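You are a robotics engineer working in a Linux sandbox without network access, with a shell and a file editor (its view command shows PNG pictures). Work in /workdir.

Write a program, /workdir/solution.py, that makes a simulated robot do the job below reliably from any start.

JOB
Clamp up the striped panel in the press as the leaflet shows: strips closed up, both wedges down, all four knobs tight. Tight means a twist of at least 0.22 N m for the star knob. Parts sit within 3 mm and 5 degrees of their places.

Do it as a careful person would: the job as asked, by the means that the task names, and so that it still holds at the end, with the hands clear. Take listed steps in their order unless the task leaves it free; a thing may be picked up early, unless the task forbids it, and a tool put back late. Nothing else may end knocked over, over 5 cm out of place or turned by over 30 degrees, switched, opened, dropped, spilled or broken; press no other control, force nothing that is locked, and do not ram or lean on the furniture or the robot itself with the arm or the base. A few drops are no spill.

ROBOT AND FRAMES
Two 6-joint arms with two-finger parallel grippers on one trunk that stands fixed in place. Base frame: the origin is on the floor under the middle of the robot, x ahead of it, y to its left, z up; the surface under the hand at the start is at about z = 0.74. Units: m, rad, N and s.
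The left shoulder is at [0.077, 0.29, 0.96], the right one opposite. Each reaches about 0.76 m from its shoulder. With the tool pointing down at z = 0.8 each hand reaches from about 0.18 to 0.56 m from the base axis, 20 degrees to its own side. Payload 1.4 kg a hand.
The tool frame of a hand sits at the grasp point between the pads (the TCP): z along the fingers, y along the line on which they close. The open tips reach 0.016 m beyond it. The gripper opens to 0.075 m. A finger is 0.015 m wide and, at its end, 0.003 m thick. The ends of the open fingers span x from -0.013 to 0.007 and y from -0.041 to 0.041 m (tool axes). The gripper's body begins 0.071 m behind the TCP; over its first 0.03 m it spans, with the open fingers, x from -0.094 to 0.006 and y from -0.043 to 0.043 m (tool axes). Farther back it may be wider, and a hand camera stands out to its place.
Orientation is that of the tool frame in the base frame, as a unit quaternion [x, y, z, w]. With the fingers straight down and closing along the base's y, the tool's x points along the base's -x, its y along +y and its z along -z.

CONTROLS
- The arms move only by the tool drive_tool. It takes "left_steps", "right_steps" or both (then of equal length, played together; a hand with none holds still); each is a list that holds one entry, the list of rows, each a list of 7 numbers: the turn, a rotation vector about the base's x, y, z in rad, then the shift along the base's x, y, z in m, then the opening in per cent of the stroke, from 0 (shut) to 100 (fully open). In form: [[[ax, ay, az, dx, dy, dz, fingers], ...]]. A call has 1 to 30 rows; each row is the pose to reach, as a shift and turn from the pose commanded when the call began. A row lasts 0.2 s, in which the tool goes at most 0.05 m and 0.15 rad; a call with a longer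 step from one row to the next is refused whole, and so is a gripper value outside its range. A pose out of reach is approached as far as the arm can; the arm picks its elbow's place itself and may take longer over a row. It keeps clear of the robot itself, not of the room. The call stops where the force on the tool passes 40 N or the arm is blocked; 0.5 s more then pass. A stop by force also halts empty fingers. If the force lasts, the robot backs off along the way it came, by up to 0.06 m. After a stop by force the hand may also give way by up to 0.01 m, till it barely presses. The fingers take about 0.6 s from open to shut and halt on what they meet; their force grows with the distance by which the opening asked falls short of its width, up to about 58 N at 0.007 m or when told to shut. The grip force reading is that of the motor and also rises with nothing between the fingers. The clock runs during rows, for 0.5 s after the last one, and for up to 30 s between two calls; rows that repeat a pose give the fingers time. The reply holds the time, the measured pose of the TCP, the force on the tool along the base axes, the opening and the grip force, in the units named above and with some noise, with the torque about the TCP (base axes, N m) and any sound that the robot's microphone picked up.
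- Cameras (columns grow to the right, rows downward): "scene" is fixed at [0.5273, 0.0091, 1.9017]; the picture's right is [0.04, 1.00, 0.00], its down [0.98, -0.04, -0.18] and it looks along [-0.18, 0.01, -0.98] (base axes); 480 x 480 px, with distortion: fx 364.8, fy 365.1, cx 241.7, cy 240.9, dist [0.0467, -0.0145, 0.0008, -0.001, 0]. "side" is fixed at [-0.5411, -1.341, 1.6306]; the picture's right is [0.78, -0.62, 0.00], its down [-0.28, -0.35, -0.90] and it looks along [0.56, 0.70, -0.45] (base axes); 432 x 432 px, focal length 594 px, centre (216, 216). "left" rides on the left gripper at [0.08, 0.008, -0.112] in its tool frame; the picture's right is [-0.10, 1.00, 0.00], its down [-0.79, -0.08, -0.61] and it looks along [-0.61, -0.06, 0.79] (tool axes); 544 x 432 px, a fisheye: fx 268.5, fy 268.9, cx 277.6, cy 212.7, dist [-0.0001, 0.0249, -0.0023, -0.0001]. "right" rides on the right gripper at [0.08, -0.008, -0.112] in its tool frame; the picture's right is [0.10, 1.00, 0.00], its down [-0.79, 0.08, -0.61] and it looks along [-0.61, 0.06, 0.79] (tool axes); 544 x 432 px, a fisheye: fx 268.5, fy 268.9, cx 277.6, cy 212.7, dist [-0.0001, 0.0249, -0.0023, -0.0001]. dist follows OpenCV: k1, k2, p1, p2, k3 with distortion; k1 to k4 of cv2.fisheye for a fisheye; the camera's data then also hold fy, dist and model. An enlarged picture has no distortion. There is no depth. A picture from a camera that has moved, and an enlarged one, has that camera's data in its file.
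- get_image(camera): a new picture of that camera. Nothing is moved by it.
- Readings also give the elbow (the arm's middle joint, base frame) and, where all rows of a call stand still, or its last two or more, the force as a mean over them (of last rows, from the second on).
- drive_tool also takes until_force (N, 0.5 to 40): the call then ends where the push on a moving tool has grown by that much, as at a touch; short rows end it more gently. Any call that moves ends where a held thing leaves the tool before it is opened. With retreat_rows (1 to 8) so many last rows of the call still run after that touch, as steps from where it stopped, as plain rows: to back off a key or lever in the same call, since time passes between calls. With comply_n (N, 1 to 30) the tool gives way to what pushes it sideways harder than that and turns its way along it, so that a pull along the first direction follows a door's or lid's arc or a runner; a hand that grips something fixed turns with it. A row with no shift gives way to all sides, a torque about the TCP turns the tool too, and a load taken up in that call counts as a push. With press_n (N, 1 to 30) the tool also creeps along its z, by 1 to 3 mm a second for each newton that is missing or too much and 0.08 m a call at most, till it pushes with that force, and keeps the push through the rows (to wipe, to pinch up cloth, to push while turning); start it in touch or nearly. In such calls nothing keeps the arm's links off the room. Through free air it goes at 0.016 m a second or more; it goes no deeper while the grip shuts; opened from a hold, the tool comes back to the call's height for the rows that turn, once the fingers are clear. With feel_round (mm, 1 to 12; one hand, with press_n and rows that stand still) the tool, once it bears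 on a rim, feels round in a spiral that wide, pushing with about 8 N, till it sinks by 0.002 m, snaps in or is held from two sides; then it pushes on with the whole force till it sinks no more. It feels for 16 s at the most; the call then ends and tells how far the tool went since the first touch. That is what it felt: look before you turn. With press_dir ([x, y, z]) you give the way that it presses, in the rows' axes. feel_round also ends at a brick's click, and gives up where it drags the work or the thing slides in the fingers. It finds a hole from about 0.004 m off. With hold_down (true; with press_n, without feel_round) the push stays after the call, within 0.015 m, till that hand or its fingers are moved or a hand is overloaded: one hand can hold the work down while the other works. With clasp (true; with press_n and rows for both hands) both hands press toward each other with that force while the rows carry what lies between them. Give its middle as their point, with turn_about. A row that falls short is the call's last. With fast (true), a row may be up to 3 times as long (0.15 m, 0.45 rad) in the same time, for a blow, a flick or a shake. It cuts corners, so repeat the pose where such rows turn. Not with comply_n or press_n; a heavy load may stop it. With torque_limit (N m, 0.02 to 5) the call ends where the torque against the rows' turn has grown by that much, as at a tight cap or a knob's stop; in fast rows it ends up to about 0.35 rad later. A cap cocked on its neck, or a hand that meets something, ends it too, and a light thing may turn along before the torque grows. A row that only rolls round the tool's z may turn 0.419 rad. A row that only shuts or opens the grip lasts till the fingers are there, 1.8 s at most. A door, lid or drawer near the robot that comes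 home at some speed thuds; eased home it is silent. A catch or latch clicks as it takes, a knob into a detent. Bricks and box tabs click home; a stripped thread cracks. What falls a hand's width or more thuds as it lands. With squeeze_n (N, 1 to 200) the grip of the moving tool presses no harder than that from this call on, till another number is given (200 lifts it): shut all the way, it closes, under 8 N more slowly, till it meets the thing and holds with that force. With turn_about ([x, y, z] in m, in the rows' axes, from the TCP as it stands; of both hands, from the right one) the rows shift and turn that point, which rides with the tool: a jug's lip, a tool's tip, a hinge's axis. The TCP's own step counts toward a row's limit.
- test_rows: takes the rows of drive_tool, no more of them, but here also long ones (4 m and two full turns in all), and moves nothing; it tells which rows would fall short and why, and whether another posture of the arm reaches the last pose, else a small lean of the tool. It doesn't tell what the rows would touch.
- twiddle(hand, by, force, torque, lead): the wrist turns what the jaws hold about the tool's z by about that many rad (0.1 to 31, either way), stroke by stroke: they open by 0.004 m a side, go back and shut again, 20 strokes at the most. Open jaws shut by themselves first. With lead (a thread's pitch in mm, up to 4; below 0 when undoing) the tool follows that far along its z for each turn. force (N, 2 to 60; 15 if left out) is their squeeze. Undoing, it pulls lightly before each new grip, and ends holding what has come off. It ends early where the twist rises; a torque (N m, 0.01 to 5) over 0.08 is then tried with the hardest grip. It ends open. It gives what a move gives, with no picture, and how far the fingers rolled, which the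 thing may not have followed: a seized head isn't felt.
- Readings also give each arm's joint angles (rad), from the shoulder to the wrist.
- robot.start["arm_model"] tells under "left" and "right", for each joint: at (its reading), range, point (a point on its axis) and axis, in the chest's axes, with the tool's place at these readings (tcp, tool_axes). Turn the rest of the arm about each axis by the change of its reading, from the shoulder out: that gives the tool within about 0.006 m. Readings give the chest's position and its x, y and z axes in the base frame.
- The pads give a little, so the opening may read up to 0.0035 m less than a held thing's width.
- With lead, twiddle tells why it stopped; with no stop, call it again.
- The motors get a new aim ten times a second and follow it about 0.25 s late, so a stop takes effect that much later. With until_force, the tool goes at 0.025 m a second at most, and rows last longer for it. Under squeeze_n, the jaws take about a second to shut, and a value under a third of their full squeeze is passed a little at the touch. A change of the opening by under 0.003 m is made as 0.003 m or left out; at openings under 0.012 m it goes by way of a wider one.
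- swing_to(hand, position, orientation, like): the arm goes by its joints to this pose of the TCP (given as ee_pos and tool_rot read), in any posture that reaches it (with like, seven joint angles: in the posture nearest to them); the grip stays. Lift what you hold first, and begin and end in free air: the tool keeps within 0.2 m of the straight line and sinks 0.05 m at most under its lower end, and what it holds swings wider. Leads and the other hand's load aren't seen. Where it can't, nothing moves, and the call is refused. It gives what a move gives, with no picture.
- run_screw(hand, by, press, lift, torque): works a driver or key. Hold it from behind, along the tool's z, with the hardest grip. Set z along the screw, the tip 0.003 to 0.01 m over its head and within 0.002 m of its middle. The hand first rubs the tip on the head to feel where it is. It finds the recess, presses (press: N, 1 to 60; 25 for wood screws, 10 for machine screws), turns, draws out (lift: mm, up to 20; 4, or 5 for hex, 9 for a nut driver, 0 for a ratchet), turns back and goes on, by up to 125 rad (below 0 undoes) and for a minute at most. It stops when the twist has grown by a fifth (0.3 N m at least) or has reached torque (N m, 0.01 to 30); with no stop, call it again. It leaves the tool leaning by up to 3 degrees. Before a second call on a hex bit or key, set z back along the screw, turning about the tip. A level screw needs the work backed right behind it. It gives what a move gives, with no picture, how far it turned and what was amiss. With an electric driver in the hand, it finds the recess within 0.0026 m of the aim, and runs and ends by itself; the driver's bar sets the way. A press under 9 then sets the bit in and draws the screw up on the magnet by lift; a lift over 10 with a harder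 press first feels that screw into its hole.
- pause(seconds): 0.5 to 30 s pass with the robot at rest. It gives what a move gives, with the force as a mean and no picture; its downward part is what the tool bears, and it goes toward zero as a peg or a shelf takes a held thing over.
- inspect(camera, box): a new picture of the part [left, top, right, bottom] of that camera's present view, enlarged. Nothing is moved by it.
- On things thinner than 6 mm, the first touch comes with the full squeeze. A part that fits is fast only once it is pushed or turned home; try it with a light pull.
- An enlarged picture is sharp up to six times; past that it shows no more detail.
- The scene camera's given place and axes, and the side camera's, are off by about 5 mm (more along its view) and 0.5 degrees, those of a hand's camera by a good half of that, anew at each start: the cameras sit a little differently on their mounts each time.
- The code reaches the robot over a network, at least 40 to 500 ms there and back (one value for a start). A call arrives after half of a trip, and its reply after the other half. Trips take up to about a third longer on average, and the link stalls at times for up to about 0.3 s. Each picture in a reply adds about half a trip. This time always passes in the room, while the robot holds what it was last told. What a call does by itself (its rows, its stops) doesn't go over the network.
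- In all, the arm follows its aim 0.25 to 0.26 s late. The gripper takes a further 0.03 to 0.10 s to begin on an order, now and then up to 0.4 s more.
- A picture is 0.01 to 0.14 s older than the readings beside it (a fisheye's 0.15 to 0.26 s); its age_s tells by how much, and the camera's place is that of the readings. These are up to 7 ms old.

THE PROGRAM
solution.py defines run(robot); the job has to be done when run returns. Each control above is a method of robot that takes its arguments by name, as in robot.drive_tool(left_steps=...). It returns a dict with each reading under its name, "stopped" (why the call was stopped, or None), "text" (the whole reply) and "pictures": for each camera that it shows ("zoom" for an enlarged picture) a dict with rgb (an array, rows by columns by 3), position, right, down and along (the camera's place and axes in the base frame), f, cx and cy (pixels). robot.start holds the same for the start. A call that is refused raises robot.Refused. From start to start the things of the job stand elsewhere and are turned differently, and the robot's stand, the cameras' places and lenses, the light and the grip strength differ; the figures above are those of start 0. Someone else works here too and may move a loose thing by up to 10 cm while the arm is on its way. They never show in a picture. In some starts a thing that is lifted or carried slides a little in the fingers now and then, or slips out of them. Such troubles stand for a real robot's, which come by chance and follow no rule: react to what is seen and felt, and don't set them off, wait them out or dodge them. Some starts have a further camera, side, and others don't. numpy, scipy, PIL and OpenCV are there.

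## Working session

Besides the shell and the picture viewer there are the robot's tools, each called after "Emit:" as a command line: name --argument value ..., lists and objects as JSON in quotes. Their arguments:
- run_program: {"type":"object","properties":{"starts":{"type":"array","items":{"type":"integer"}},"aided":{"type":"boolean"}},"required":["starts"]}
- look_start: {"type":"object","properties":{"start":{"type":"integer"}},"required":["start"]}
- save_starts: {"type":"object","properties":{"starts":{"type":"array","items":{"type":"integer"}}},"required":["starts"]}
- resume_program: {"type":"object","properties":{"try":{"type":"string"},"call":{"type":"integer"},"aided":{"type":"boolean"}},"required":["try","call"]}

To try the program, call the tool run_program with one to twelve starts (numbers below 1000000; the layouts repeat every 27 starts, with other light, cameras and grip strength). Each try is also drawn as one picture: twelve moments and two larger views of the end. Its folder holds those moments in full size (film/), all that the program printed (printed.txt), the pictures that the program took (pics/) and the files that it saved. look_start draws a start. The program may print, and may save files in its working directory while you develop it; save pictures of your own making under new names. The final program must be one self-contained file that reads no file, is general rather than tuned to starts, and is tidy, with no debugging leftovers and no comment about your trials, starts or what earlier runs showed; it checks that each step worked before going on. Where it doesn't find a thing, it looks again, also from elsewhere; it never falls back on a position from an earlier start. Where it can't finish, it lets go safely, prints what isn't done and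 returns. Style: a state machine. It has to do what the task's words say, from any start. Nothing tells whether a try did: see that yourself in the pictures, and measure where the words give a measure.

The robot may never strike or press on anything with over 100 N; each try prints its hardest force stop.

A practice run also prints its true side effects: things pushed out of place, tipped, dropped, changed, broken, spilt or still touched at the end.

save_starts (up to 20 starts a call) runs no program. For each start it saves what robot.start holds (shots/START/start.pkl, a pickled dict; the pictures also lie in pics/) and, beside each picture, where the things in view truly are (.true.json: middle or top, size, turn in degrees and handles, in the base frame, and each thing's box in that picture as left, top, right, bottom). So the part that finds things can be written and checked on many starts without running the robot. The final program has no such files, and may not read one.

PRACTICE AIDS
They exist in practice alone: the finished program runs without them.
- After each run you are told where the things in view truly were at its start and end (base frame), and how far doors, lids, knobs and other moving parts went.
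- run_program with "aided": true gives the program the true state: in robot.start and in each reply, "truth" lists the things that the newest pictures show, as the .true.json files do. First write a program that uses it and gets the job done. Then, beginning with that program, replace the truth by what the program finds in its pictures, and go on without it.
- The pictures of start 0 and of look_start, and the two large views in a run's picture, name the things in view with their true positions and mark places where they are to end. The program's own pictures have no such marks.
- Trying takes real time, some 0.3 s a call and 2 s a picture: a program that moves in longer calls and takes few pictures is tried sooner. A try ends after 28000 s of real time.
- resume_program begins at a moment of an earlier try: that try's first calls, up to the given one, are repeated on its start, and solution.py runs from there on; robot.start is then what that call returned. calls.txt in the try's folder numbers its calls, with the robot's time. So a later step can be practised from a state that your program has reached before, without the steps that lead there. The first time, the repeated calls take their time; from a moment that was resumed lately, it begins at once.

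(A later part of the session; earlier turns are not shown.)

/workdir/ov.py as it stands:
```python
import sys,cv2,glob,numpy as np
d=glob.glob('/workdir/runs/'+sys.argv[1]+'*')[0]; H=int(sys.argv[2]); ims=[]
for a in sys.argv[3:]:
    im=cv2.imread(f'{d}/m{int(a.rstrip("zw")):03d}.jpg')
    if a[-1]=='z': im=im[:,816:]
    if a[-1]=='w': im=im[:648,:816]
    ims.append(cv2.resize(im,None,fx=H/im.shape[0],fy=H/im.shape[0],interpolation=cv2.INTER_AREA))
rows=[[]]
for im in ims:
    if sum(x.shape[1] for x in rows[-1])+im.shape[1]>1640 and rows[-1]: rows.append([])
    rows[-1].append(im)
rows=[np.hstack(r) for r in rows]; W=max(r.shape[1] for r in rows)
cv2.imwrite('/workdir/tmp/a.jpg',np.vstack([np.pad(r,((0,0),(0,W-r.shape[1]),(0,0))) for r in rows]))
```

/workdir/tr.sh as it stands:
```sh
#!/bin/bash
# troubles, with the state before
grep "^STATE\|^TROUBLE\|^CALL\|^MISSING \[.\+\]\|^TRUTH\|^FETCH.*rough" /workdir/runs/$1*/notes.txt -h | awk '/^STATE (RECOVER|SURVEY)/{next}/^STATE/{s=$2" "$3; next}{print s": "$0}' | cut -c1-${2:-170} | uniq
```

Emit:
run_program --starts '[140,149,124,133]' --aided true

```text
start 140: the program ran to its end; ended at 2134 s after 1264 calls; force stops 0; side effects: none; picture: runs/047_start140/film.png
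truly, at the start (base frame, m): wide ash strip middle [0.42, 0.236, 0.749], turned -1.0 degrees; narrow walnut strip middle [0.445, 0.296, 0.749], turned -176.0 degrees; narrow ash strip middle [0.432, -0.259, 0.749], turned 5.0 degrees; wide walnut strip middle [0.42, -0.328, 0.749], turned -2.0 degrees; narrow ash strip middle [0.432, 0.185, 0.749], turned 0.0 degrees; narrow walnut strip middle [0.386, 0.131, 0.749], turned 5.0 degrees; wide ash strip middle [0.399, 0.391, 0.749], turned 177.0 degrees; press wedge middle [0.599, -0.292, 0.763], turned -133.0 degrees; oak clamping bar middle [0.491, -0.383, 0.75], turned -90.0 degrees; press wedge middle [0.782, -0.308, 0.763], turned 73.0 degrees; oak clamping bar middle [0.422, -0.49, 0.75], turned -79.0 degrees; star knob middle [0.252, -0.235, 0.751], turned -101.0 degrees; star knob middle [0.284, -0.411, 0.751], turned -119.0 degrees; star knob middle [0.368, -0.579, 0.751], turned 47.0 degrees; star knob middle [0.536, -0.577, 0.751], turned -14.0 degrees; model divider middle [0.345, -0.673, 0.8], turned -90.0 degrees
truly, at the end (base frame, m): wide ash strip middle [0.555, -0.07, 0.781], turned -90.0 degrees; narrow walnut strip middle [0.427, -0.07, 0.781], turned 90.0 degrees; narrow ash strip middle [0.504, -0.069, 0.781], turned 90.0 degrees; wide walnut strip middle [0.477, -0.07, 0.781], turned 90.0 degrees; narrow ash strip middle [0.45, -0.07, 0.781], turned -90.0 degrees; narrow walnut strip middle [0.527, -0.07, 0.781], turned 90.0 degrees; wide ash strip middle [0.399, -0.07, 0.781], turned 90.0 degrees; press wedge middle [0.367, -0.17, 0.783], turned -90.0 degrees; oak clamping bar middle [0.466, -0.015, 0.8], turned -90.0 degrees; press wedge middle [0.367, 0.031, 0.783], turned -90.0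 degrees; oak clamping bar middle [0.466, -0.125, 0.8], turned -90.0 degrees; star knob middle [0.344, -0.015, 0.821], turned -94.0 degrees; star knob middle [0.586, -0.015, 0.821], turned -96.0 degrees; star knob middle [0.344, -0.125, 0.821], turned -60.0 degrees; star knob middle [0.586, -0.125, 0.821], turned -76.0 degrees; model divider middle [0.345, -0.673, 0.8], turned -90.0 degrees
done: strips closed up, both wedges down, all four knobs tight

start 149: the program ran to its end; ended at 1106 s after 743 calls; force stops 0; side effects: none; picture: runs/047_start149/film.png
truly, at the start (base frame, m): wide ash strip middle [0.478, 0.408, 0.749], turned 5.0 degrees; narrow walnut strip middle [0.54, 0.559, 0.749], turned 165.0 degrees; narrow ash strip middle [0.49, -0.111, 0.749], turned -3.0 degrees; wide walnut strip middle [0.525, -0.171, 0.749], turned -1.0 degrees; narrow ash strip middle [0.536, 0.341, 0.749], turned -2.0 degrees; narrow walnut strip middle [0.506, 0.27, 0.749], turned 9.0 degrees; wide ash strip middle [0.489, 0.517, 0.749], turned 174.0 degrees; press wedge middle [0.723, 0.006, 0.763], turned 40.0 degrees; oak clamping bar middle [0.513, -0.247, 0.75], turned -89.0 degrees; press wedge middle [0.456, -0.343, 0.763], turned -49.0 degrees; oak clamping bar middle [0.535, -0.294, 0.75], turned -90.0 degrees; star knob middle [0.377, -0.344, 0.751], turned -177.0 degrees; star knob middle [0.362, -0.174, 0.751], turned 63.0 degrees; star knob middle [0.777, -0.217, 0.751], turned 130.0 degrees; star knob middle [0.411, -0.398, 0.751], turned -89.0 degrees; model divider middle [0.445, -0.523, 0.8], turned -90.0 degrees
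truly, at the end (base frame, m): wide ash strip middle [0.655, 0.081, 0.781], turned -90.0 degrees; narrow walnut strip middle [0.527, 0.079, 0.781], turned 90.0 degrees; narrow ash strip middle [0.55, 0.08, 0.781], turned -90.0 degrees; wide walnut strip middle [0.577, 0.08, 0.781], turned 90.0 degrees; narrow ash strip middle [0.604, 0.08, 0.781], turned -90.0 degrees; narrow walnut strip middle [0.627, 0.08, 0.781], turned -90.0 degrees; wide ash strip middle [0.499, 0.08, 0.781], turned 90.0 degrees; press wedge middle [0.467, 0.18, 0.784], turned -90.0 degrees; oak clamping bar middle [0.564, 0.135, 0.8], turned -90.0 degrees; press wedge middle [0.467, -0.019, 0.785], turned -90.0 degrees; oak clamping bar middle [0.564, 0.026, 0.8], turned -90.0 degrees; star knob middle [0.686, 0.135, 0.828], turned -119.0 degrees; star knob middle [0.686, 0.025, 0.828], turned 74.0 degrees; star knob middle [0.777, -0.217, 0.751], turned 130.0 degrees; star knob middle [0.444, 0.025, 0.828], turned 27.0 degrees; model divider middle [0.445, -0.523, 0.8], turned -90.0 degrees
not done: putting on the knobs, running the knobs down, tightening the knobs, the last check (no way to bring a knob to its place)

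start 124: the program ran to its end; ended at 739 s after 446 calls; force stops 0; side effects: none; picture: runs/047_start124/film.png
truly, at the start (base frame, m): wide ash strip middle [0.534, 0.247, 0.749], turned 1.0 degrees; narrow walnut strip middle [0.634, 0.324, 0.749], turned 177.0 degrees; narrow ash strip middle [0.561, -0.282, 0.749], turned -3.0 degrees; wide walnut strip middle [0.507, -0.338, 0.749], turned 1.0 degrees; narrow ash strip middle [0.508, 0.189, 0.749], turned -3.0 degrees; narrow walnut strip middle [0.623, 0.115, 0.749], turned -175.0 degrees; wide ash strip middle [0.479, 0.399, 0.749], turned -180.0 degrees; press wedge middle [0.75, -0.149, 0.763], turned 171.0 degrees; oak clamping bar middle [0.578, -0.397, 0.75], turned -91.0 degrees; press wedge middle [0.395, -0.141, 0.763], turned 83.0 degrees; oak clamping bar middle [0.551, -0.461, 0.75], turned -93.0 degrees; star knob middle [0.705, -0.594, 0.751], turned 164.0 degrees; star knob middle [0.36, -0.244, 0.751], turned 104.0 degrees; star knob middle [0.45, -0.59, 0.751], turned 45.0 degrees; star knob middle [0.619, -0.553, 0.751], turned -5.0 degrees; model divider middle [0.445, -0.673, 0.8], turned -90.0 degrees
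truly, at the end (base frame, m): wide ash strip middle [0.655, -0.07, 0.781], turned -90.0 degrees; narrow walnut strip middle [0.627, -0.07, 0.781], turned 90.0 degrees; narrow ash strip middle [0.604, -0.07, 0.781], turned 90.0 degrees; wide walnut strip middle [0.577, -0.07, 0.781], turned 90.0 degrees; narrow ash strip middle [0.55, -0.069, 0.781], turned -90.0 degrees; narrow walnut strip middle [0.527, -0.07, 0.781], turned 90.0 degrees; wide ash strip middle [0.499, -0.069, 0.781], turned 90.0 degrees; press wedge middle [0.54, -0.293, 0.755], turned -158.0 degrees; oak clamping bar middle [0.578, -0.397, 0.75], turned -91.0 degrees; press wedge middle [0.468, -0.172, 0.782], turned -90.0 degrees; oak clamping bar middle [0.551, -0.461, 0.75], turned -93.0 degrees; star knob middle [0.705, -0.594, 0.751], turned 164.0 degrees; star knob middle [0.36, -0.244, 0.751], turned 104.0 degrees; star knob middle [0.45, -0.59, 0.751], turned 45.0 degrees; star knob middle [0.619, -0.553, 0.751], turned -5.0 degrees
not done: setting the wedges, pushing the wedges down, laying the bars, putting on the knobs, tightening the knobs, the last check (the wedge is not where it was expected)

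start 133: the program ran to its end; ended at 2662 s after 1223 calls; force stops 0; side effects: none; picture: runs/047_start133/film.png
truly, at the start (base frame, m): wide ash strip middle [0.481, 0.286, 0.749], turned -1.0 degrees; narrow walnut strip middle [0.629, 0.335, 0.749], turned 1.0 degrees; narrow ash strip middle [0.503, -0.202, 0.749], turned -3.0 degrees; wide walnut strip middle [0.531, -0.27, 0.749], turned 4.0 degrees; narrow ash strip middle [0.473, 0.228, 0.749], turned 3.0 degrees; narrow walnut strip middle [0.473, 0.163, 0.749], turned 2.0 degrees; wide ash strip middle [0.418, 0.43, 0.749], turned 176.0 degrees; press wedge middle [0.589, -0.459, 0.763], turned -13.0 degrees; oak clamping bar middle [0.463, -0.333, 0.75], turned -89.0 degrees; press wedge middle [0.754, -0.339, 0.763], turned -149.0 degrees; oak clamping bar middle [0.619, -0.54, 0.75], turned 100.0 degrees; star knob middle [0.323, -0.268, 0.751], turned 57.0 degrees; star knob middle [0.348, -0.436, 0.751], turned 35.0 degrees; star knob middle [0.457, -0.453, 0.751], turned 140.0 degrees; star knob middle [0.661, -0.441, 0.751], turned 99.0 degrees; model divider middle [0.395, -0.623, 0.8], turned -90.0 degrees
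truly, at the end (base frame, m): wide ash strip middle [0.605, -0.02, 0.781], turned -90.0 degrees; narrow walnut strip middle [0.477, -0.02, 0.781], turned -90.0 degrees; narrow ash strip middle [0.554, -0.02, 0.781], turned 90.0 degrees; wide walnut strip middle [0.527, -0.02, 0.781], turned 90.0 degrees; narrow ash strip middle [0.5, -0.02, 0.781], turned -90.0 degrees; narrow walnut strip middle [0.577, -0.021, 0.781], turned -90.0 degrees; wide ash strip middle [0.449, -0.021, 0.781], turned 90.0 degrees; press wedge middle [0.417, -0.12, 0.784], turned -90.0 degrees; oak clamping bar middle [0.514, -0.075, 0.8], turned -90.0 degrees; press wedge middle [0.417, 0.081, 0.782], turned -90.0 degrees; oak clamping bar middle [0.516, 0.035, 0.8], turned 90.0 degrees; star knob middle [0.636, 0.035, 0.821], turned -8.0 degrees; star knob middle [0.394, -0.075, 0.821], turned 64.0 degrees; star knob middle [0.636, -0.075, 0.821], turned 116.0 degrees; star knob middle [0.394, 0.035, 0.821], turned 24.0 degrees; model divider middle [0.395, -0.623, 0.8], turned -90.0 degrees
done: strips closed up, both wedges down, all four knobs tight
```

```bash
cd /workdir; for s in 140 149 124 133; do echo == $s; ./tr.sh 047_start$s 130 | sed 's/ st\[[^]]*\]//g' | grep -v "^SET_BAR.*ba\[\|^CHECK.*TRUTH"; done
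```

```text
== 140
LAY_STRIP 171: CALL 184 drive_tool ['stopped in row 6 (left hand): the held thing left the tool; the commanded pose is now the mea
LAY_STRIP 171: TROUBLE the left arm stopped: stopped in row 6 (left hand): the held thing left the tool; the commanded pose is now
LAY_STRIP 200: CALL 207 drive_tool ['stopped in row 3 (left hand): the held thing left the tool; the commanded pose is now the mea
LAY_STRIP 200: TROUBLE the left arm stopped: stopped in row 3 (left hand): the held thing left the tool; the commanded pose is now
SET_WEDGE 360: FETCH wedge right lean 1.11 rough cost 4.5297 0 [ 0.79 -0.31  0.74] (array([ 0.52, -0.3 ,  0.74]), -2.3561944901923
SET_WEDGE 360: TROUBLE no clear way for the right arm
SET_WEDGE 390: FETCH wedge right lean 1.15 rough cost 8.3579 0 [ 0.78 -0.3   0.74] (array([ 0.57, -0.3 ,  0.74]), 3.14159265358979
SET_WEDGE 390: TROUBLE no clear way for the right arm
SET_WEDGE 400: FETCH wedge right lean 1.11 rough cost 3.0019 0 [ 0.78 -0.31  0.74] (array([ 0.52, -0.3 ,  0.74]), -1.5707963267948
SET_WEDGE 400: FETCH wedge right lean 1.11 rough cost 3.0057 0 [ 0.78 -0.31  0.74] (array([ 0.52, -0.3 ,  0.74]), 3.14159265358979
DRIVE_WEDGES 458: TRUTH  we[-99,101,50] we[
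SET_BAR 531: TRUTH  we[-98,-100,44] we[-98,
START_KNOB 662: TROUBLE the knob is not where it was expected
RUN_DOWN 928: CALL 976 drive_tool ["right hand out of reach, approached as far as the arm can: row 1 (row 1: the arm can't take th
RUN_DOWN 928: CALL 984 drive_tool ["right hand out of reach, approached as far as the arm can: row 1 (row 1: the arm can't take th
RUN_DOWN 928: CALL 991 drive_tool ["right hand out of reach, approached as far as the arm can: row 1 (row 1: the arm can't take th
RUN_DOWN 928: CALL 998 drive_tool ["right hand out of reach, approached as far as the arm can: row 1 (row 1: the arm can't take th
RUN_DOWN 928: CALL 1007 drive_tool ["right hand out of reach, approached as far as the arm can: row 1 (row 1: the arm can't take t
RUN_DOWN 928: CALL 1015 drive_tool ["right hand out of reach, approached as far as the arm can: row 1 (row 1: the arm can't take t
RUN_DOWN 928: CALL 1023 drive_tool ["right hand out of reach, approached as far as the arm can: row 1 (row 1: the arm can't take t
RUN_DOWN 928: CALL 1030 drive_tool ["right hand out of reach, approached as far as the arm can: row 1 (row 1: the arm can't take t
TIGHTEN 1037: CALL 1054 drive_tool ["right hand out of reach, approached as far as the arm can: row 1 (row 1: the arm can't take t
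TIGHTEN 1070: CALL 1086 drive_tool ["right hand out of reach, approached as far as the arm can: row 1 (row 1: the arm can't take t
TIGHTEN 1070: CALL 1096 drive_tool ["right hand out of reach, approached as far as the arm can: row 1 (row 1: the arm can't take t
== 149
SET_WEDGE 305: FETCH wedge right lean 1.15 rough cost 14.2699 0.0462 [0.73 0.   0.74] (array([ 0.47, -0.2 ,  0.74]), 1.57079632679
SET_WEDGE 305: TROUBLE no way to bring a wedge to its place
SET_WEDGE 323: FETCH wedge right lean 1.15 rough cost 13.4885 0.0799 [0.73 0.   0.74] (array([ 0.47, -0.2 ,  0.74]), 1.57079632679
SET_WEDGE 323: TROUBLE no way to bring a wedge to its place
SET_WEDGE 342: FETCH wedge right lean 1.15 rough cost 13.6234 0.0862 [0.73 0.   0.74] (array([ 0.47, -0.2 ,  0.74]), 1.57079632679
SET_WEDGE 342: FETCH wedge right lean 1.15 rough cost 17.0876 0.3656 [0.74 0.01 0.74] (array([ 0.47, -0.2 ,  0.74]), 1.57079632679
SET_WEDGE 342: FETCH wedge right lean 1.15 rough cost 39.5232 0.4222 [0.74 0.01 0.74] (array([ 0.47, -0.2 ,  0.74]), 1.57079632679
DRIVE_WEDGES 418: TRUTH  we[-98,101,44] we
SET_BAR 461: TRUTH  we[-98,100,44] we[-98,
START_KNOB 689: TROUBLE no way to bring a knob to its place
START_KNOB 703: TROUBLE no way to bring a knob to its place
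START_KNOB 713: TROUBLE no way to bring a knob to its place
START_KNOB 723: TROUBLE no way to bring a knob to its place
START_KNOB 733: TROUBLE no way to bring a knob to its place
START_KNOB 743: TROUBLE no way to bring a knob to its place
== 124
SET_WEDGE 335: FETCH wedge right lean 1.11 rough cost 6.454 0 [ 0.76 -0.15  0.74] (array([ 0.52, -0.3 ,  0.74]), -1.57079632679489
SET_WEDGE 335: FETCH wedge right lean 1.15 rough cost 0.8971 0 [ 0.76 -0.14  0.74] (array([ 0.57, -0.3 ,  0.74]), 0.78539816339744
SET_WEDGE 335: TROUBLE the wedge is not where it was expected
SET_WEDGE 376: TROUBLE the wedge is not where it was expected
SET_WEDGE 392: TROUBLE the wedge is not where it was expected
SET_WEDGE 408: TROUBLE the wedge is not where it was expected
SET_WEDGE 425: TROUBLE the wedge is not where it was expected
SET_WEDGE 441: TROUBLE the wedge is not where it was expected
== 133
SET_WEDGE 325: FETCH wedge right lean 1.11 rough cost 0.8002 0.5946 [ 0.76 -0.35  0.74] (array([ 0.52, -0.25,  0.74]), 0.0)
DRIVE_WEDGES 384: TRUTH  we[-98,101,44] w
SET_BAR 420: TRUTH  we[-98,-100,45] we[-
RUN_DOWN 725: CALL 739 drive_tool ["left hand out of reach, approached as far as the arm can: row 1 (row 1: the arm can't take tha
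RUN_DOWN 725: CALL 746 drive_tool ["left hand out of reach, approached as far as the arm can: row 1 (row 1: the arm can't take tha
RUN_DOWN 725: CALL 754 drive_tool ["left hand out of reach, approached as far as the arm can: row 1 (row 1: the arm can't take tha
RUN_DOWN 725: CALL 761 drive_tool ["left hand out of reach, approached as far as the arm can: row 1 (row 1: the arm can't take tha
RUN_DOWN 725: CALL 768 drive_tool ["left hand out of reach, approached as far as the arm can: row 1 (row 1: the arm can't take tha
RUN_DOWN 725: CALL 776 drive_tool ["left hand out of reach, approached as far as the arm can: row 1 (row 1: the arm can't take tha
RUN_DOWN 725: CALL 784 drive_tool ["left hand out of reach, approached as far as the arm can: row 1 (row 1: the arm can't take tha
RUN_DOWN 725: CALL 790 drive_tool ["left hand out of reach, approached as far as the arm can: row 1 (row 1: the arm can't take tha
RUN_DOWN 725: CALL 795 drive_tool ["left hand out of reach, approached as far as the arm can: row 1 (row 1: the arm can't take tha
RUN_DOWN 725: CALL 800 drive_tool ["left hand out of reach, approached as far as the arm can: row 1 (row 1: the arm can't take tha
RUN_DOWN 725: CALL 805 drive_tool ["left hand out of reach, approached as far as the arm can: row 1 (row 1: the arm can't take tha
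RUN_DOWN 725: CALL 810 drive_tool ["left hand out of reach, approached as far as the arm can: row 1 (row 1: the arm can't take tha
RUN_DOWN 725: CALL 815 drive_tool ["left hand out of reach, approached as far as the arm can: row 1 (row 1: the arm can't take tha
RUN_DOWN 725: CALL 820 drive_tool ["left hand out of reach, approached as far as the arm can: row 1 (row 1: the arm can't take tha
RUN_DOWN 725: CALL 825 drive_tool ["left hand out of reach, approached as far as the arm can: row 1 (row 1: the arm can't take tha
RUN_DOWN 725: CALL 830 drive_tool ["left hand out of reach, approached as far as the arm can: row 1 (row 1: the arm can't take tha
RUN_DOWN 725: CALL 835 drive_tool ["left hand out of reach, approached as far as the arm can: row 1 (row 1: the arm can't take tha
RUN_DOWN 725: CALL 840 drive_tool ["left hand out of reach, approached as far as the arm can: row 1 (row 1: the arm can't take tha
RUN_DOWN 725: CALL 845 drive_tool ["left hand out of reach, approached as far as the arm can: row 1 (row 1: the arm can't take tha
RUN_DOWN 725: CALL 850 drive_tool ["left hand out of reach, approached as far as the arm can: row 1 (row 1: the arm can't take tha
RUN_DOWN 725: CALL 855 drive_tool ["left hand out of reach, approached as far as the arm can: row 1 (row 1: the arm can't take tha
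RUN_DOWN 862: CALL 881 drive_tool ["right hand out of reach, approached as far as the arm can: row 1 (row 1: the arm can't take th
RUN_DOWN 862: CALL 886 drive_tool ["right hand out of reach, approached as far as the arm can: row 1 (row 1: the arm can't take th
RUN_DOWN 862: CALL 891 drive_tool ["right hand out of reach, approached as far as the arm can: row 1 (row 1: the arm can't take th
RUN_DOWN 862: CALL 896 drive_tool ["right hand out of reach, approached as far as the arm can: row 1 (row 1: the arm can't take th
RUN_DOWN 862: CALL 909 drive_tool ["right hand out of reach, approached as far as the arm can: row 1 (row 1: the arm can't take th
RUN_DOWN 862: CALL 918 drive_tool ["right hand out of reach, approached as far as the arm can: row 1 (row 1: the arm can't take th
RUN_DOWN 862: CALL 935 drive_tool ["right hand out of reach, approached as far as the arm can: row 1 (row 1: the arm can't take th
RUN_DOWN 862: CALL 944 drive_tool ["right hand out of reach, approached as far as the arm can: row 1 (row 1: the arm can't take th
RUN_DOWN 862: CALL 953 drive_tool ["right hand out of reach, approached as far as the arm can: row 1 (row 1: the arm can't take th
RUN_DOWN 862: CALL 958 drive_tool ["right hand out of reach, approached as far as the arm can: row 1 (row 1: the arm can't take th
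TIGHTEN 968: CALL 983 drive_tool ["right hand out of reach, approached as far as the arm can: row 1 (row 1: the arm can't take tha
TIGHTEN 1005: CALL 1025 drive_tool ["left hand out of reach, approached as far as the arm can: row 1 (row 1: the arm can't take th
TIGHTEN 1005: CALL 1034 drive_tool ["left hand out of reach, approached as far as the arm can: row 1 (row 1: the arm can't take th
TIGHTEN 1005: CALL 1043 drive_tool ["left hand out of reach, approached as far as the arm can: row 1 (row 1: the arm can't take th
TIGHTEN 1005: CALL 1048 drive_tool ["left hand out of reach, approached as far as the arm can: row 1 (row 1: the arm can't take th
```

```bash
cd /workdir; cat > tr.sh <<'E'
#!/bin/bash
# troubles, with the state before
grep "^STATE\|^TROUBLE\|^CALL\|^MISSING \[.\+\]\|^TRUTH\|^FETCH.*rough" /workdir/runs/$1*/notes.txt -h | sed 's/ \(st\|ba\|kn\)\[[^]]*\]//g; s/^CALL [0-9]* drive_tool \["\(left\|right\) hand out of reach.*/OOR/; /^CALL.*held thing/d; s/stopped in row [0-9]* ([a-z ]*): //; s/; the commanded.*//; s/^FETCH \([a-z]*\) .* lean \([0-9.]*\) rough.*/rough \1 \2/' | awk '/^STATE (RECOVER|SURVEY)/{next}/^STATE/{s=$2" "$3; next}{print s": "$0}' | cut -c1-${2:-130} | uniq -c | sed 's/^ *1 //; s/^ *//'
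E
./tr.sh 047_start133; ./tr.sh 047_start140 | grep TRUTH;  awk '/STATE SET_WEDGE 335/{p=1} p' runs/047_start124/notes.txt | grep -v "guess\|^move" | cut -c1-150 | sed 's/  */ /g' | head -34
```

```text
SET_WEDGE 325: rough wedge 1.11
DRIVE_WEDGES 384: TRUTH  we[-98,101,44] we[-99,-100,53]
SET_BAR 420: TRUTH  we[-98,-100,45] we[-98,101,44]
SET_BAR 444: TRUTH  we[-98,-100,45] we[-98,101,44]
21 RUN_DOWN 725: OOR
10 RUN_DOWN 862: OOR
TIGHTEN 968: OOR
4 TIGHTEN 1005: OOR
CHECK 1205: TRUTH  we[-98,-100,44] we[-98,101,42]
DRIVE_WEDGES 458: TRUTH  we[-99,101,50] we[-100,-100,56]
SET_BAR 531: TRUTH  we[-98,-100,44] we[-98,101,45]
SET_BAR 560: TRUTH  we[-98,-100,44] we[-98,101,45]
CHECK 1247: TRUTH  we[-98,-100,43] we[-98,101,43]
STATE SET_WEDGE 335 571.7
FETCH wedge right lean 1.11 rough cost 6.454 0 [ 0.76 -0.15 0.74] (array([ 0.52, -0.3 , 0.74]), -1.5707963267948968)
look right agree 0.7447 cam [ 1.43 -0.14 1.04 -0.26 -0.84 0.67] [('press', 148, 0.67, 0.0), ('wide ash', 71, 0.87, 0.94), ('narrow walnut', 21, 1.0,
 pic 66
pick wedge seen off [ 5.16 5.18 0. -0. -0. -3109.11] 0.54
FETCH wedge right lean 1.15 rough cost 0.8971 0 [ 0.76 -0.14 0.74] (array([ 0.57, -0.3 , 0.74]), 0.7853981633974483)
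 retry wedge 0.7258 0.1125
look right agree 0.7287 cam [ 0.12 0.34 0.69 0.32 -0.31 -0.13] [('press', 142, 0.62, 0.0), ('wide ash', 64, 0.94, 0.85), ('narrow walnut', 19, 0.76
 pic 67
pick wedge seen off [-3.1 2.63 0. 0. 0. -3.15] 0.42
gripped wedge 0.0387 0.0403 off [3.03 1.95 1.44]
look right agree 0.7093 cam [ 0.31 0.31 -1.29 1.1 -0.33 0.29] [('press', 66, 0.65, 0.0), ('wide ash', 14, 0.86, 0.73)]
 pic 68
 retry wedge 0.4673 0.1136
look right agree 0.8801 cam [ 0.37 -0.51 0.71 2.07 0.73 -0.74] [('press', 243, 0.88, 0.0), ('narrow walnut', 11, 0.64, 0.43), ('bar', 93, 0.97, 0.9
 pic 69
 grasp change [ 4.63 -4.72 -10.77 81.1 117.23 -74.87]
FETCH wedge right lean 0.45 cost 0 0.6579 [ 0.56 -0.31 0.74] direct
 retry wedge 0.0427 0.0103
look right agree 0.8774 cam [-0.17 -0.14 0.18 1.29 1.34 -0.07] [('press', 573, 0.94, 0.0), ('narrow ash', 16, 0.75, 0.69), ('wide ash', 41, 0.89, 0
 pic 70
TROUBLE the wedge is not where it was expected
STATE RECOVER 360 619.0
STATE SURVEY 363 621.0
SURVEY [('press', 0), ('leaflet', 0), ('bar', 1.7), ('bar', 1.7), ('knob', 1.8), ('knob', 1.8), ('knob', 1.7), ('knob', 1.4), ('wedge', 1.3), ('strang
MISSING []
STATE SET_WEDGE 376 629.2
FETCH wedge right lean 0.45 cost 0 0.678 [ 0.55 -0.28 0.74] direct
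 retry wedge 0.4261 0.2439
look right agree 0.8718 cam [-0.03 0.72 0.1 1.3 -0.59 0.39] [('press', 343, 0.85, 0.0), ('narrow ash', 58, 0.98, 0.91), ('wide ash', 70, 0.97, 0
 pic 71
TROUBLE the wedge is not where it was expected
STATE RECOVER 379 644.0
STATE SURVEY 381 644.0
```

```bash
cd /workdir; python ov.py 047_start124 400 66w 67w 68z 69z 70w 71w
```

```text
Traceback (most recent call last):
  File "/workdir/ov.py", line 7, in <module>
    ims.append(cv2.resize(im,None,fx=H/im.shape[0],fy=H/im.shape[0],interpolation=cv2.INTER_AREA))
               ~~~~~~~~~~^^^^^^^^^^^^^^^^^^^^^^^^^^^^^^^^^^^^^^^^^^^^^^^^^^^^^^^^^^^^^^^^^^^^^^^^
cv2.error: OpenCV(4.12.0) /io/opencv/modules/imgproc/src/resize.cpp:4208: error: (-215:Assertion failed) !ssize.empty() in function 'resize'
```

View /workdir/tmp/a.jpg

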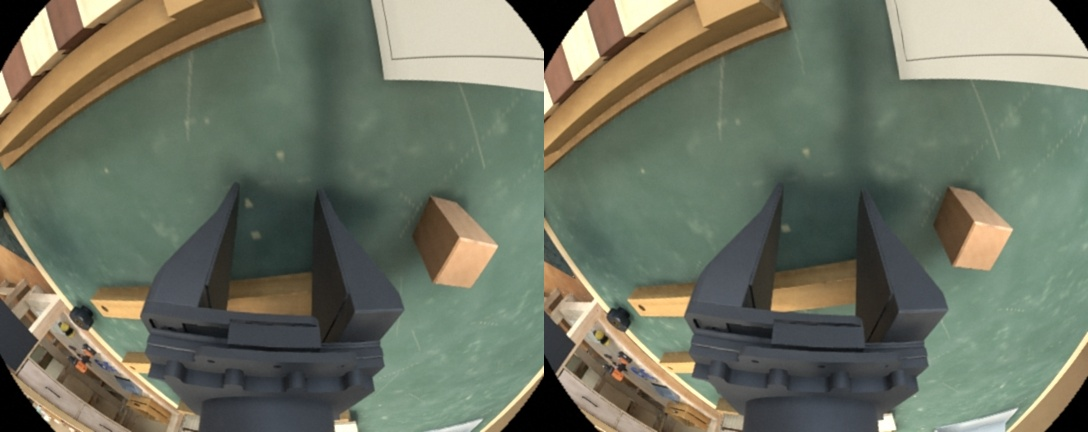

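```bash
cd /workdir; sed -i "s/if a\[-1\]=='z': im=im\[:,816:\]/if a[-1]=='z' and im.shape[1]>820: im=im[:,816:]/" ov.py; python ov.py 047_start124 400 66w 67w 68z 69z 70w 71w && echo ok
```

```text
ok
```

View /workdir/tmp/a.jpg

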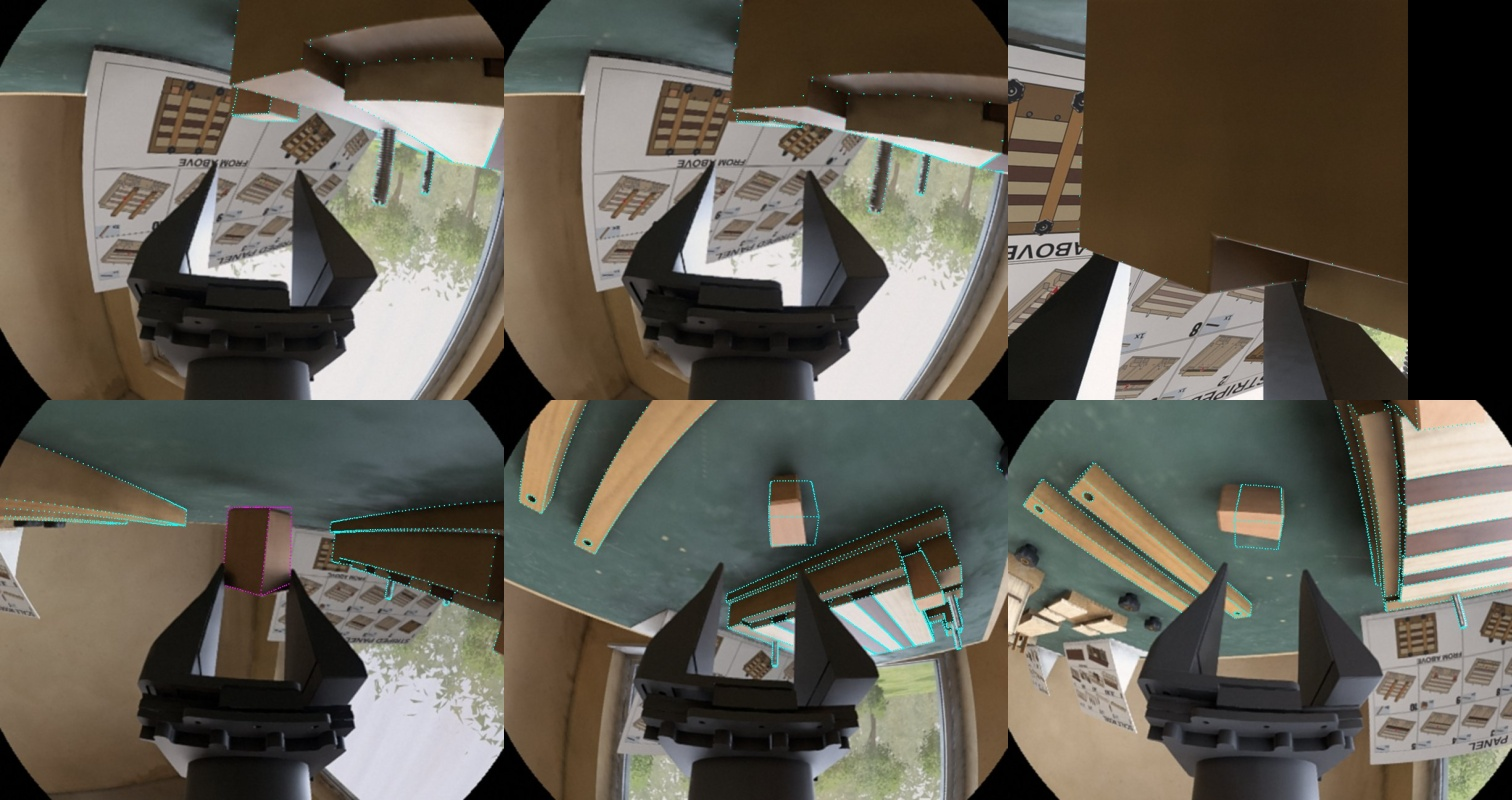

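```bash
cd /workdir; awk '/STATE LAY_STRIP 171/{p=1} p&&/STATE CLOSE/{exit} p' runs/047_start140/notes.txt | grep -v "guess\|pic \|^look\|MISSING\|^SURVEY" | sed 's/dq \[[^]]*\]//; s/  */ /g' | cut -c1-260; grep -h "grasp change" runs/047_start140/notes.txt | tr -d '[]' | awk '{m=0; for(i=3;i<=5;i++){a=$i<0?-$i:$i; if(a>m)m=a}; r=0; for(i=6;i<=8;i++){a=$i<0?-$i:$i; if(a>r)r=a}; if(m>3||r>60) printf "%.0f/%.0f ",m,r}'; echo; for s in 133 149; do grep -h "grasp change" runs/047_start$s/notes.txt | tr -d '[]' | awk '{m=0; for(i=3;i<=5;i++){a=$i<0?-$i:$i; if(a>m)m=a}; r=0; for(i=6;i<=8;i++){a=$i<0?-$i:$i; if(a>r)r=a}; if(m>3||r>60) printf "%.0f/%.0f ",m,r}'; echo; done
```

```text
STATE LAY_STRIP 171 270.2
FETCH narrow ash left lean 0.15 cost 0 1.8594 [0.43 0.19 0.74] direct
move right 22 dp [ 1.5 -0.79 1.92] F [ 0.6 -1.3 1.8] [0.03 0.02 0.02] w 0.0502
move left 20 dp [-2.69 -0.22 -2.75] F [-3.7 1.3 1.3] [-0.08 -0.04 -0.06] w 0.0415
 still moving [-0.5 -0.84 -0.21] 1.9456
pick narrow ash seen off [-0.67 0.6 0. 0. 0. -1.59] 0.97
move left 4 dp [-0.17 -0.19 -1.48] F [-0.3 -0.6 2.3] [0.09 0.04 0.02] w 0.0415
move left 2 dp [-1.13 0.61 -0.79] F [-0.6 0. 2.7] [-0.03 0.14 0. ] w 0.0415
gripped narrow ash 0.0254 0.026 off [1.15 1.12 0.45]
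move left 3 dp [-0.45 0.62 -1.09] F [ 0.1 0. -2.6] [-0.04 0.02 0.04] w 0.0254
 grasp change [-0.04 -0.33 -0.38 3.35 -5.36 7.46]
CALL 184 drive_tool ['stopped in row 6 (left hand): the held thing left the tool; the commanded pose is now the measured one']
TROUBLE the left arm stopped: stopped in row 6 (left hand): the held thing left the tool; the commanded pose is now the measured one
STATE RECOVER 184 293.3
STATE SURVEY 187 294.6
move left 20 dp [-0.16 -0.36 1.51] F [1. 0.7 1.1] [-0.03 0. 0.01] w 0.0
move right 4 dp [0.36 0.42 2.33] F [ 0.5 -1.8 1.2] [0.02 0.05 0. ] w 0.0623
STATE LAY_STRIP 200 302.4
FETCH narrow ash left lean 0.15 cost 0 1.8594 [0.43 0.19 0.74] direct
move left 20 dp [-0.04 0.12 -0.25] F [-1.7 0.1 2.5] [-0.02 0.09 0.02] w 0.0418
pick narrow ash seen off [-0.96 0.42 0. 0. 0. 0.58] 1.0
move left 4 dp [ 0.41 -0.16 0.37] F [-0.5 0.9 0.6] [-0.02 0.07 -0.01] w 0.0418
move left 3 dp [-0.18 -1.08 0.26] F [1.5 0.7 1.9] [ 0. 0.1 -0.03] w 0.0418
gripped narrow ash 0.0254 0.026 off [ 0.07 -0.86 0.1 ]
CALL 207 drive_tool ['stopped in row 3 (left hand): the held thing left the tool; the commanded pose is now the measured one']
TROUBLE the left arm stopped: stopped in row 3 (left hand): the held thing left the tool; the commanded pose is now the measured one
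STATE RECOVER 207 323.4
STATE SURVEY 210 324.6
move left 21 dp [-1.68 -0.68 1.68] F [1.5 2.7 1.4] [-0.09 0.03 0.02] w 0.0
move right 4 dp [ 0.24 -0.62 2.7 ] F [-0.9 -2.2 1.3] [0.08 0. 0.01] w 0.0741
STATE LAY_STRIP 223 332.4
FETCH narrow ash left lean 0.15 cost 0 1.8698 [0.42 0.19 0.74] direct
move left 20 dp [ 1.1 -0.96 0.43] F [0.5 0.1 2. ] [ 0.02 0.1 -0.04] w 0.0422
pick narrow ash seen off [-0.85 0.37 0. 0. 0. -0.3 ] 1.0
move left 4 dp [-0.1 -0.35 -1.38] F [-0.2 -0.1 1.8] [0. 0.05 0.02] w 0.0422
move left 2 dp [-0.48 -0.25 0.32] F [0.7 0.1 1.1] [-0.02 0.07 0.03] w 0.0422
gripped narrow ash 0.0254 0.026 off [ 0.68 -0.14 0.18]
move left 3 dp [ 2.15 -0.72 -0.35] F [-0.6 -0.8 -3.3] [-0.07 -0.01 -0.04] w 0.0254
 grasp change [ 0.01 -0.09 -0.51 -0.17 -2.38 -0.14]
move left 17 dp [0.93 1.15 1.64] F [ 0.9 -0.4 1. ] [0.12 0.01 0.02] w 0.0254
 still moving [-0.05 0.1 -0.78] 1.0679
 grasp change [ 0.31 0.01 -0.08 0.48 1.75 0.3 ]
move left 10 dp [ 2.47 -0.41 2.58] F [-6.7 6.5 -1.1] [-0.08 -0.01 -0.04] w 0.0254
move left 4 dp [-0.86 0.44 -3.92] F [-2.9 2.9 -2.2] [-0.08 -0.03 -0.03] w 0.0313
 still moving [0.74 0.05 1.34] 0.9514
SITS narrow ash [0.2, 3.0, -0.0, -0.0, -0.0, -0.9]
2/406 1/87 1/197 
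3/33 2/103 
2/122 10/121 
```

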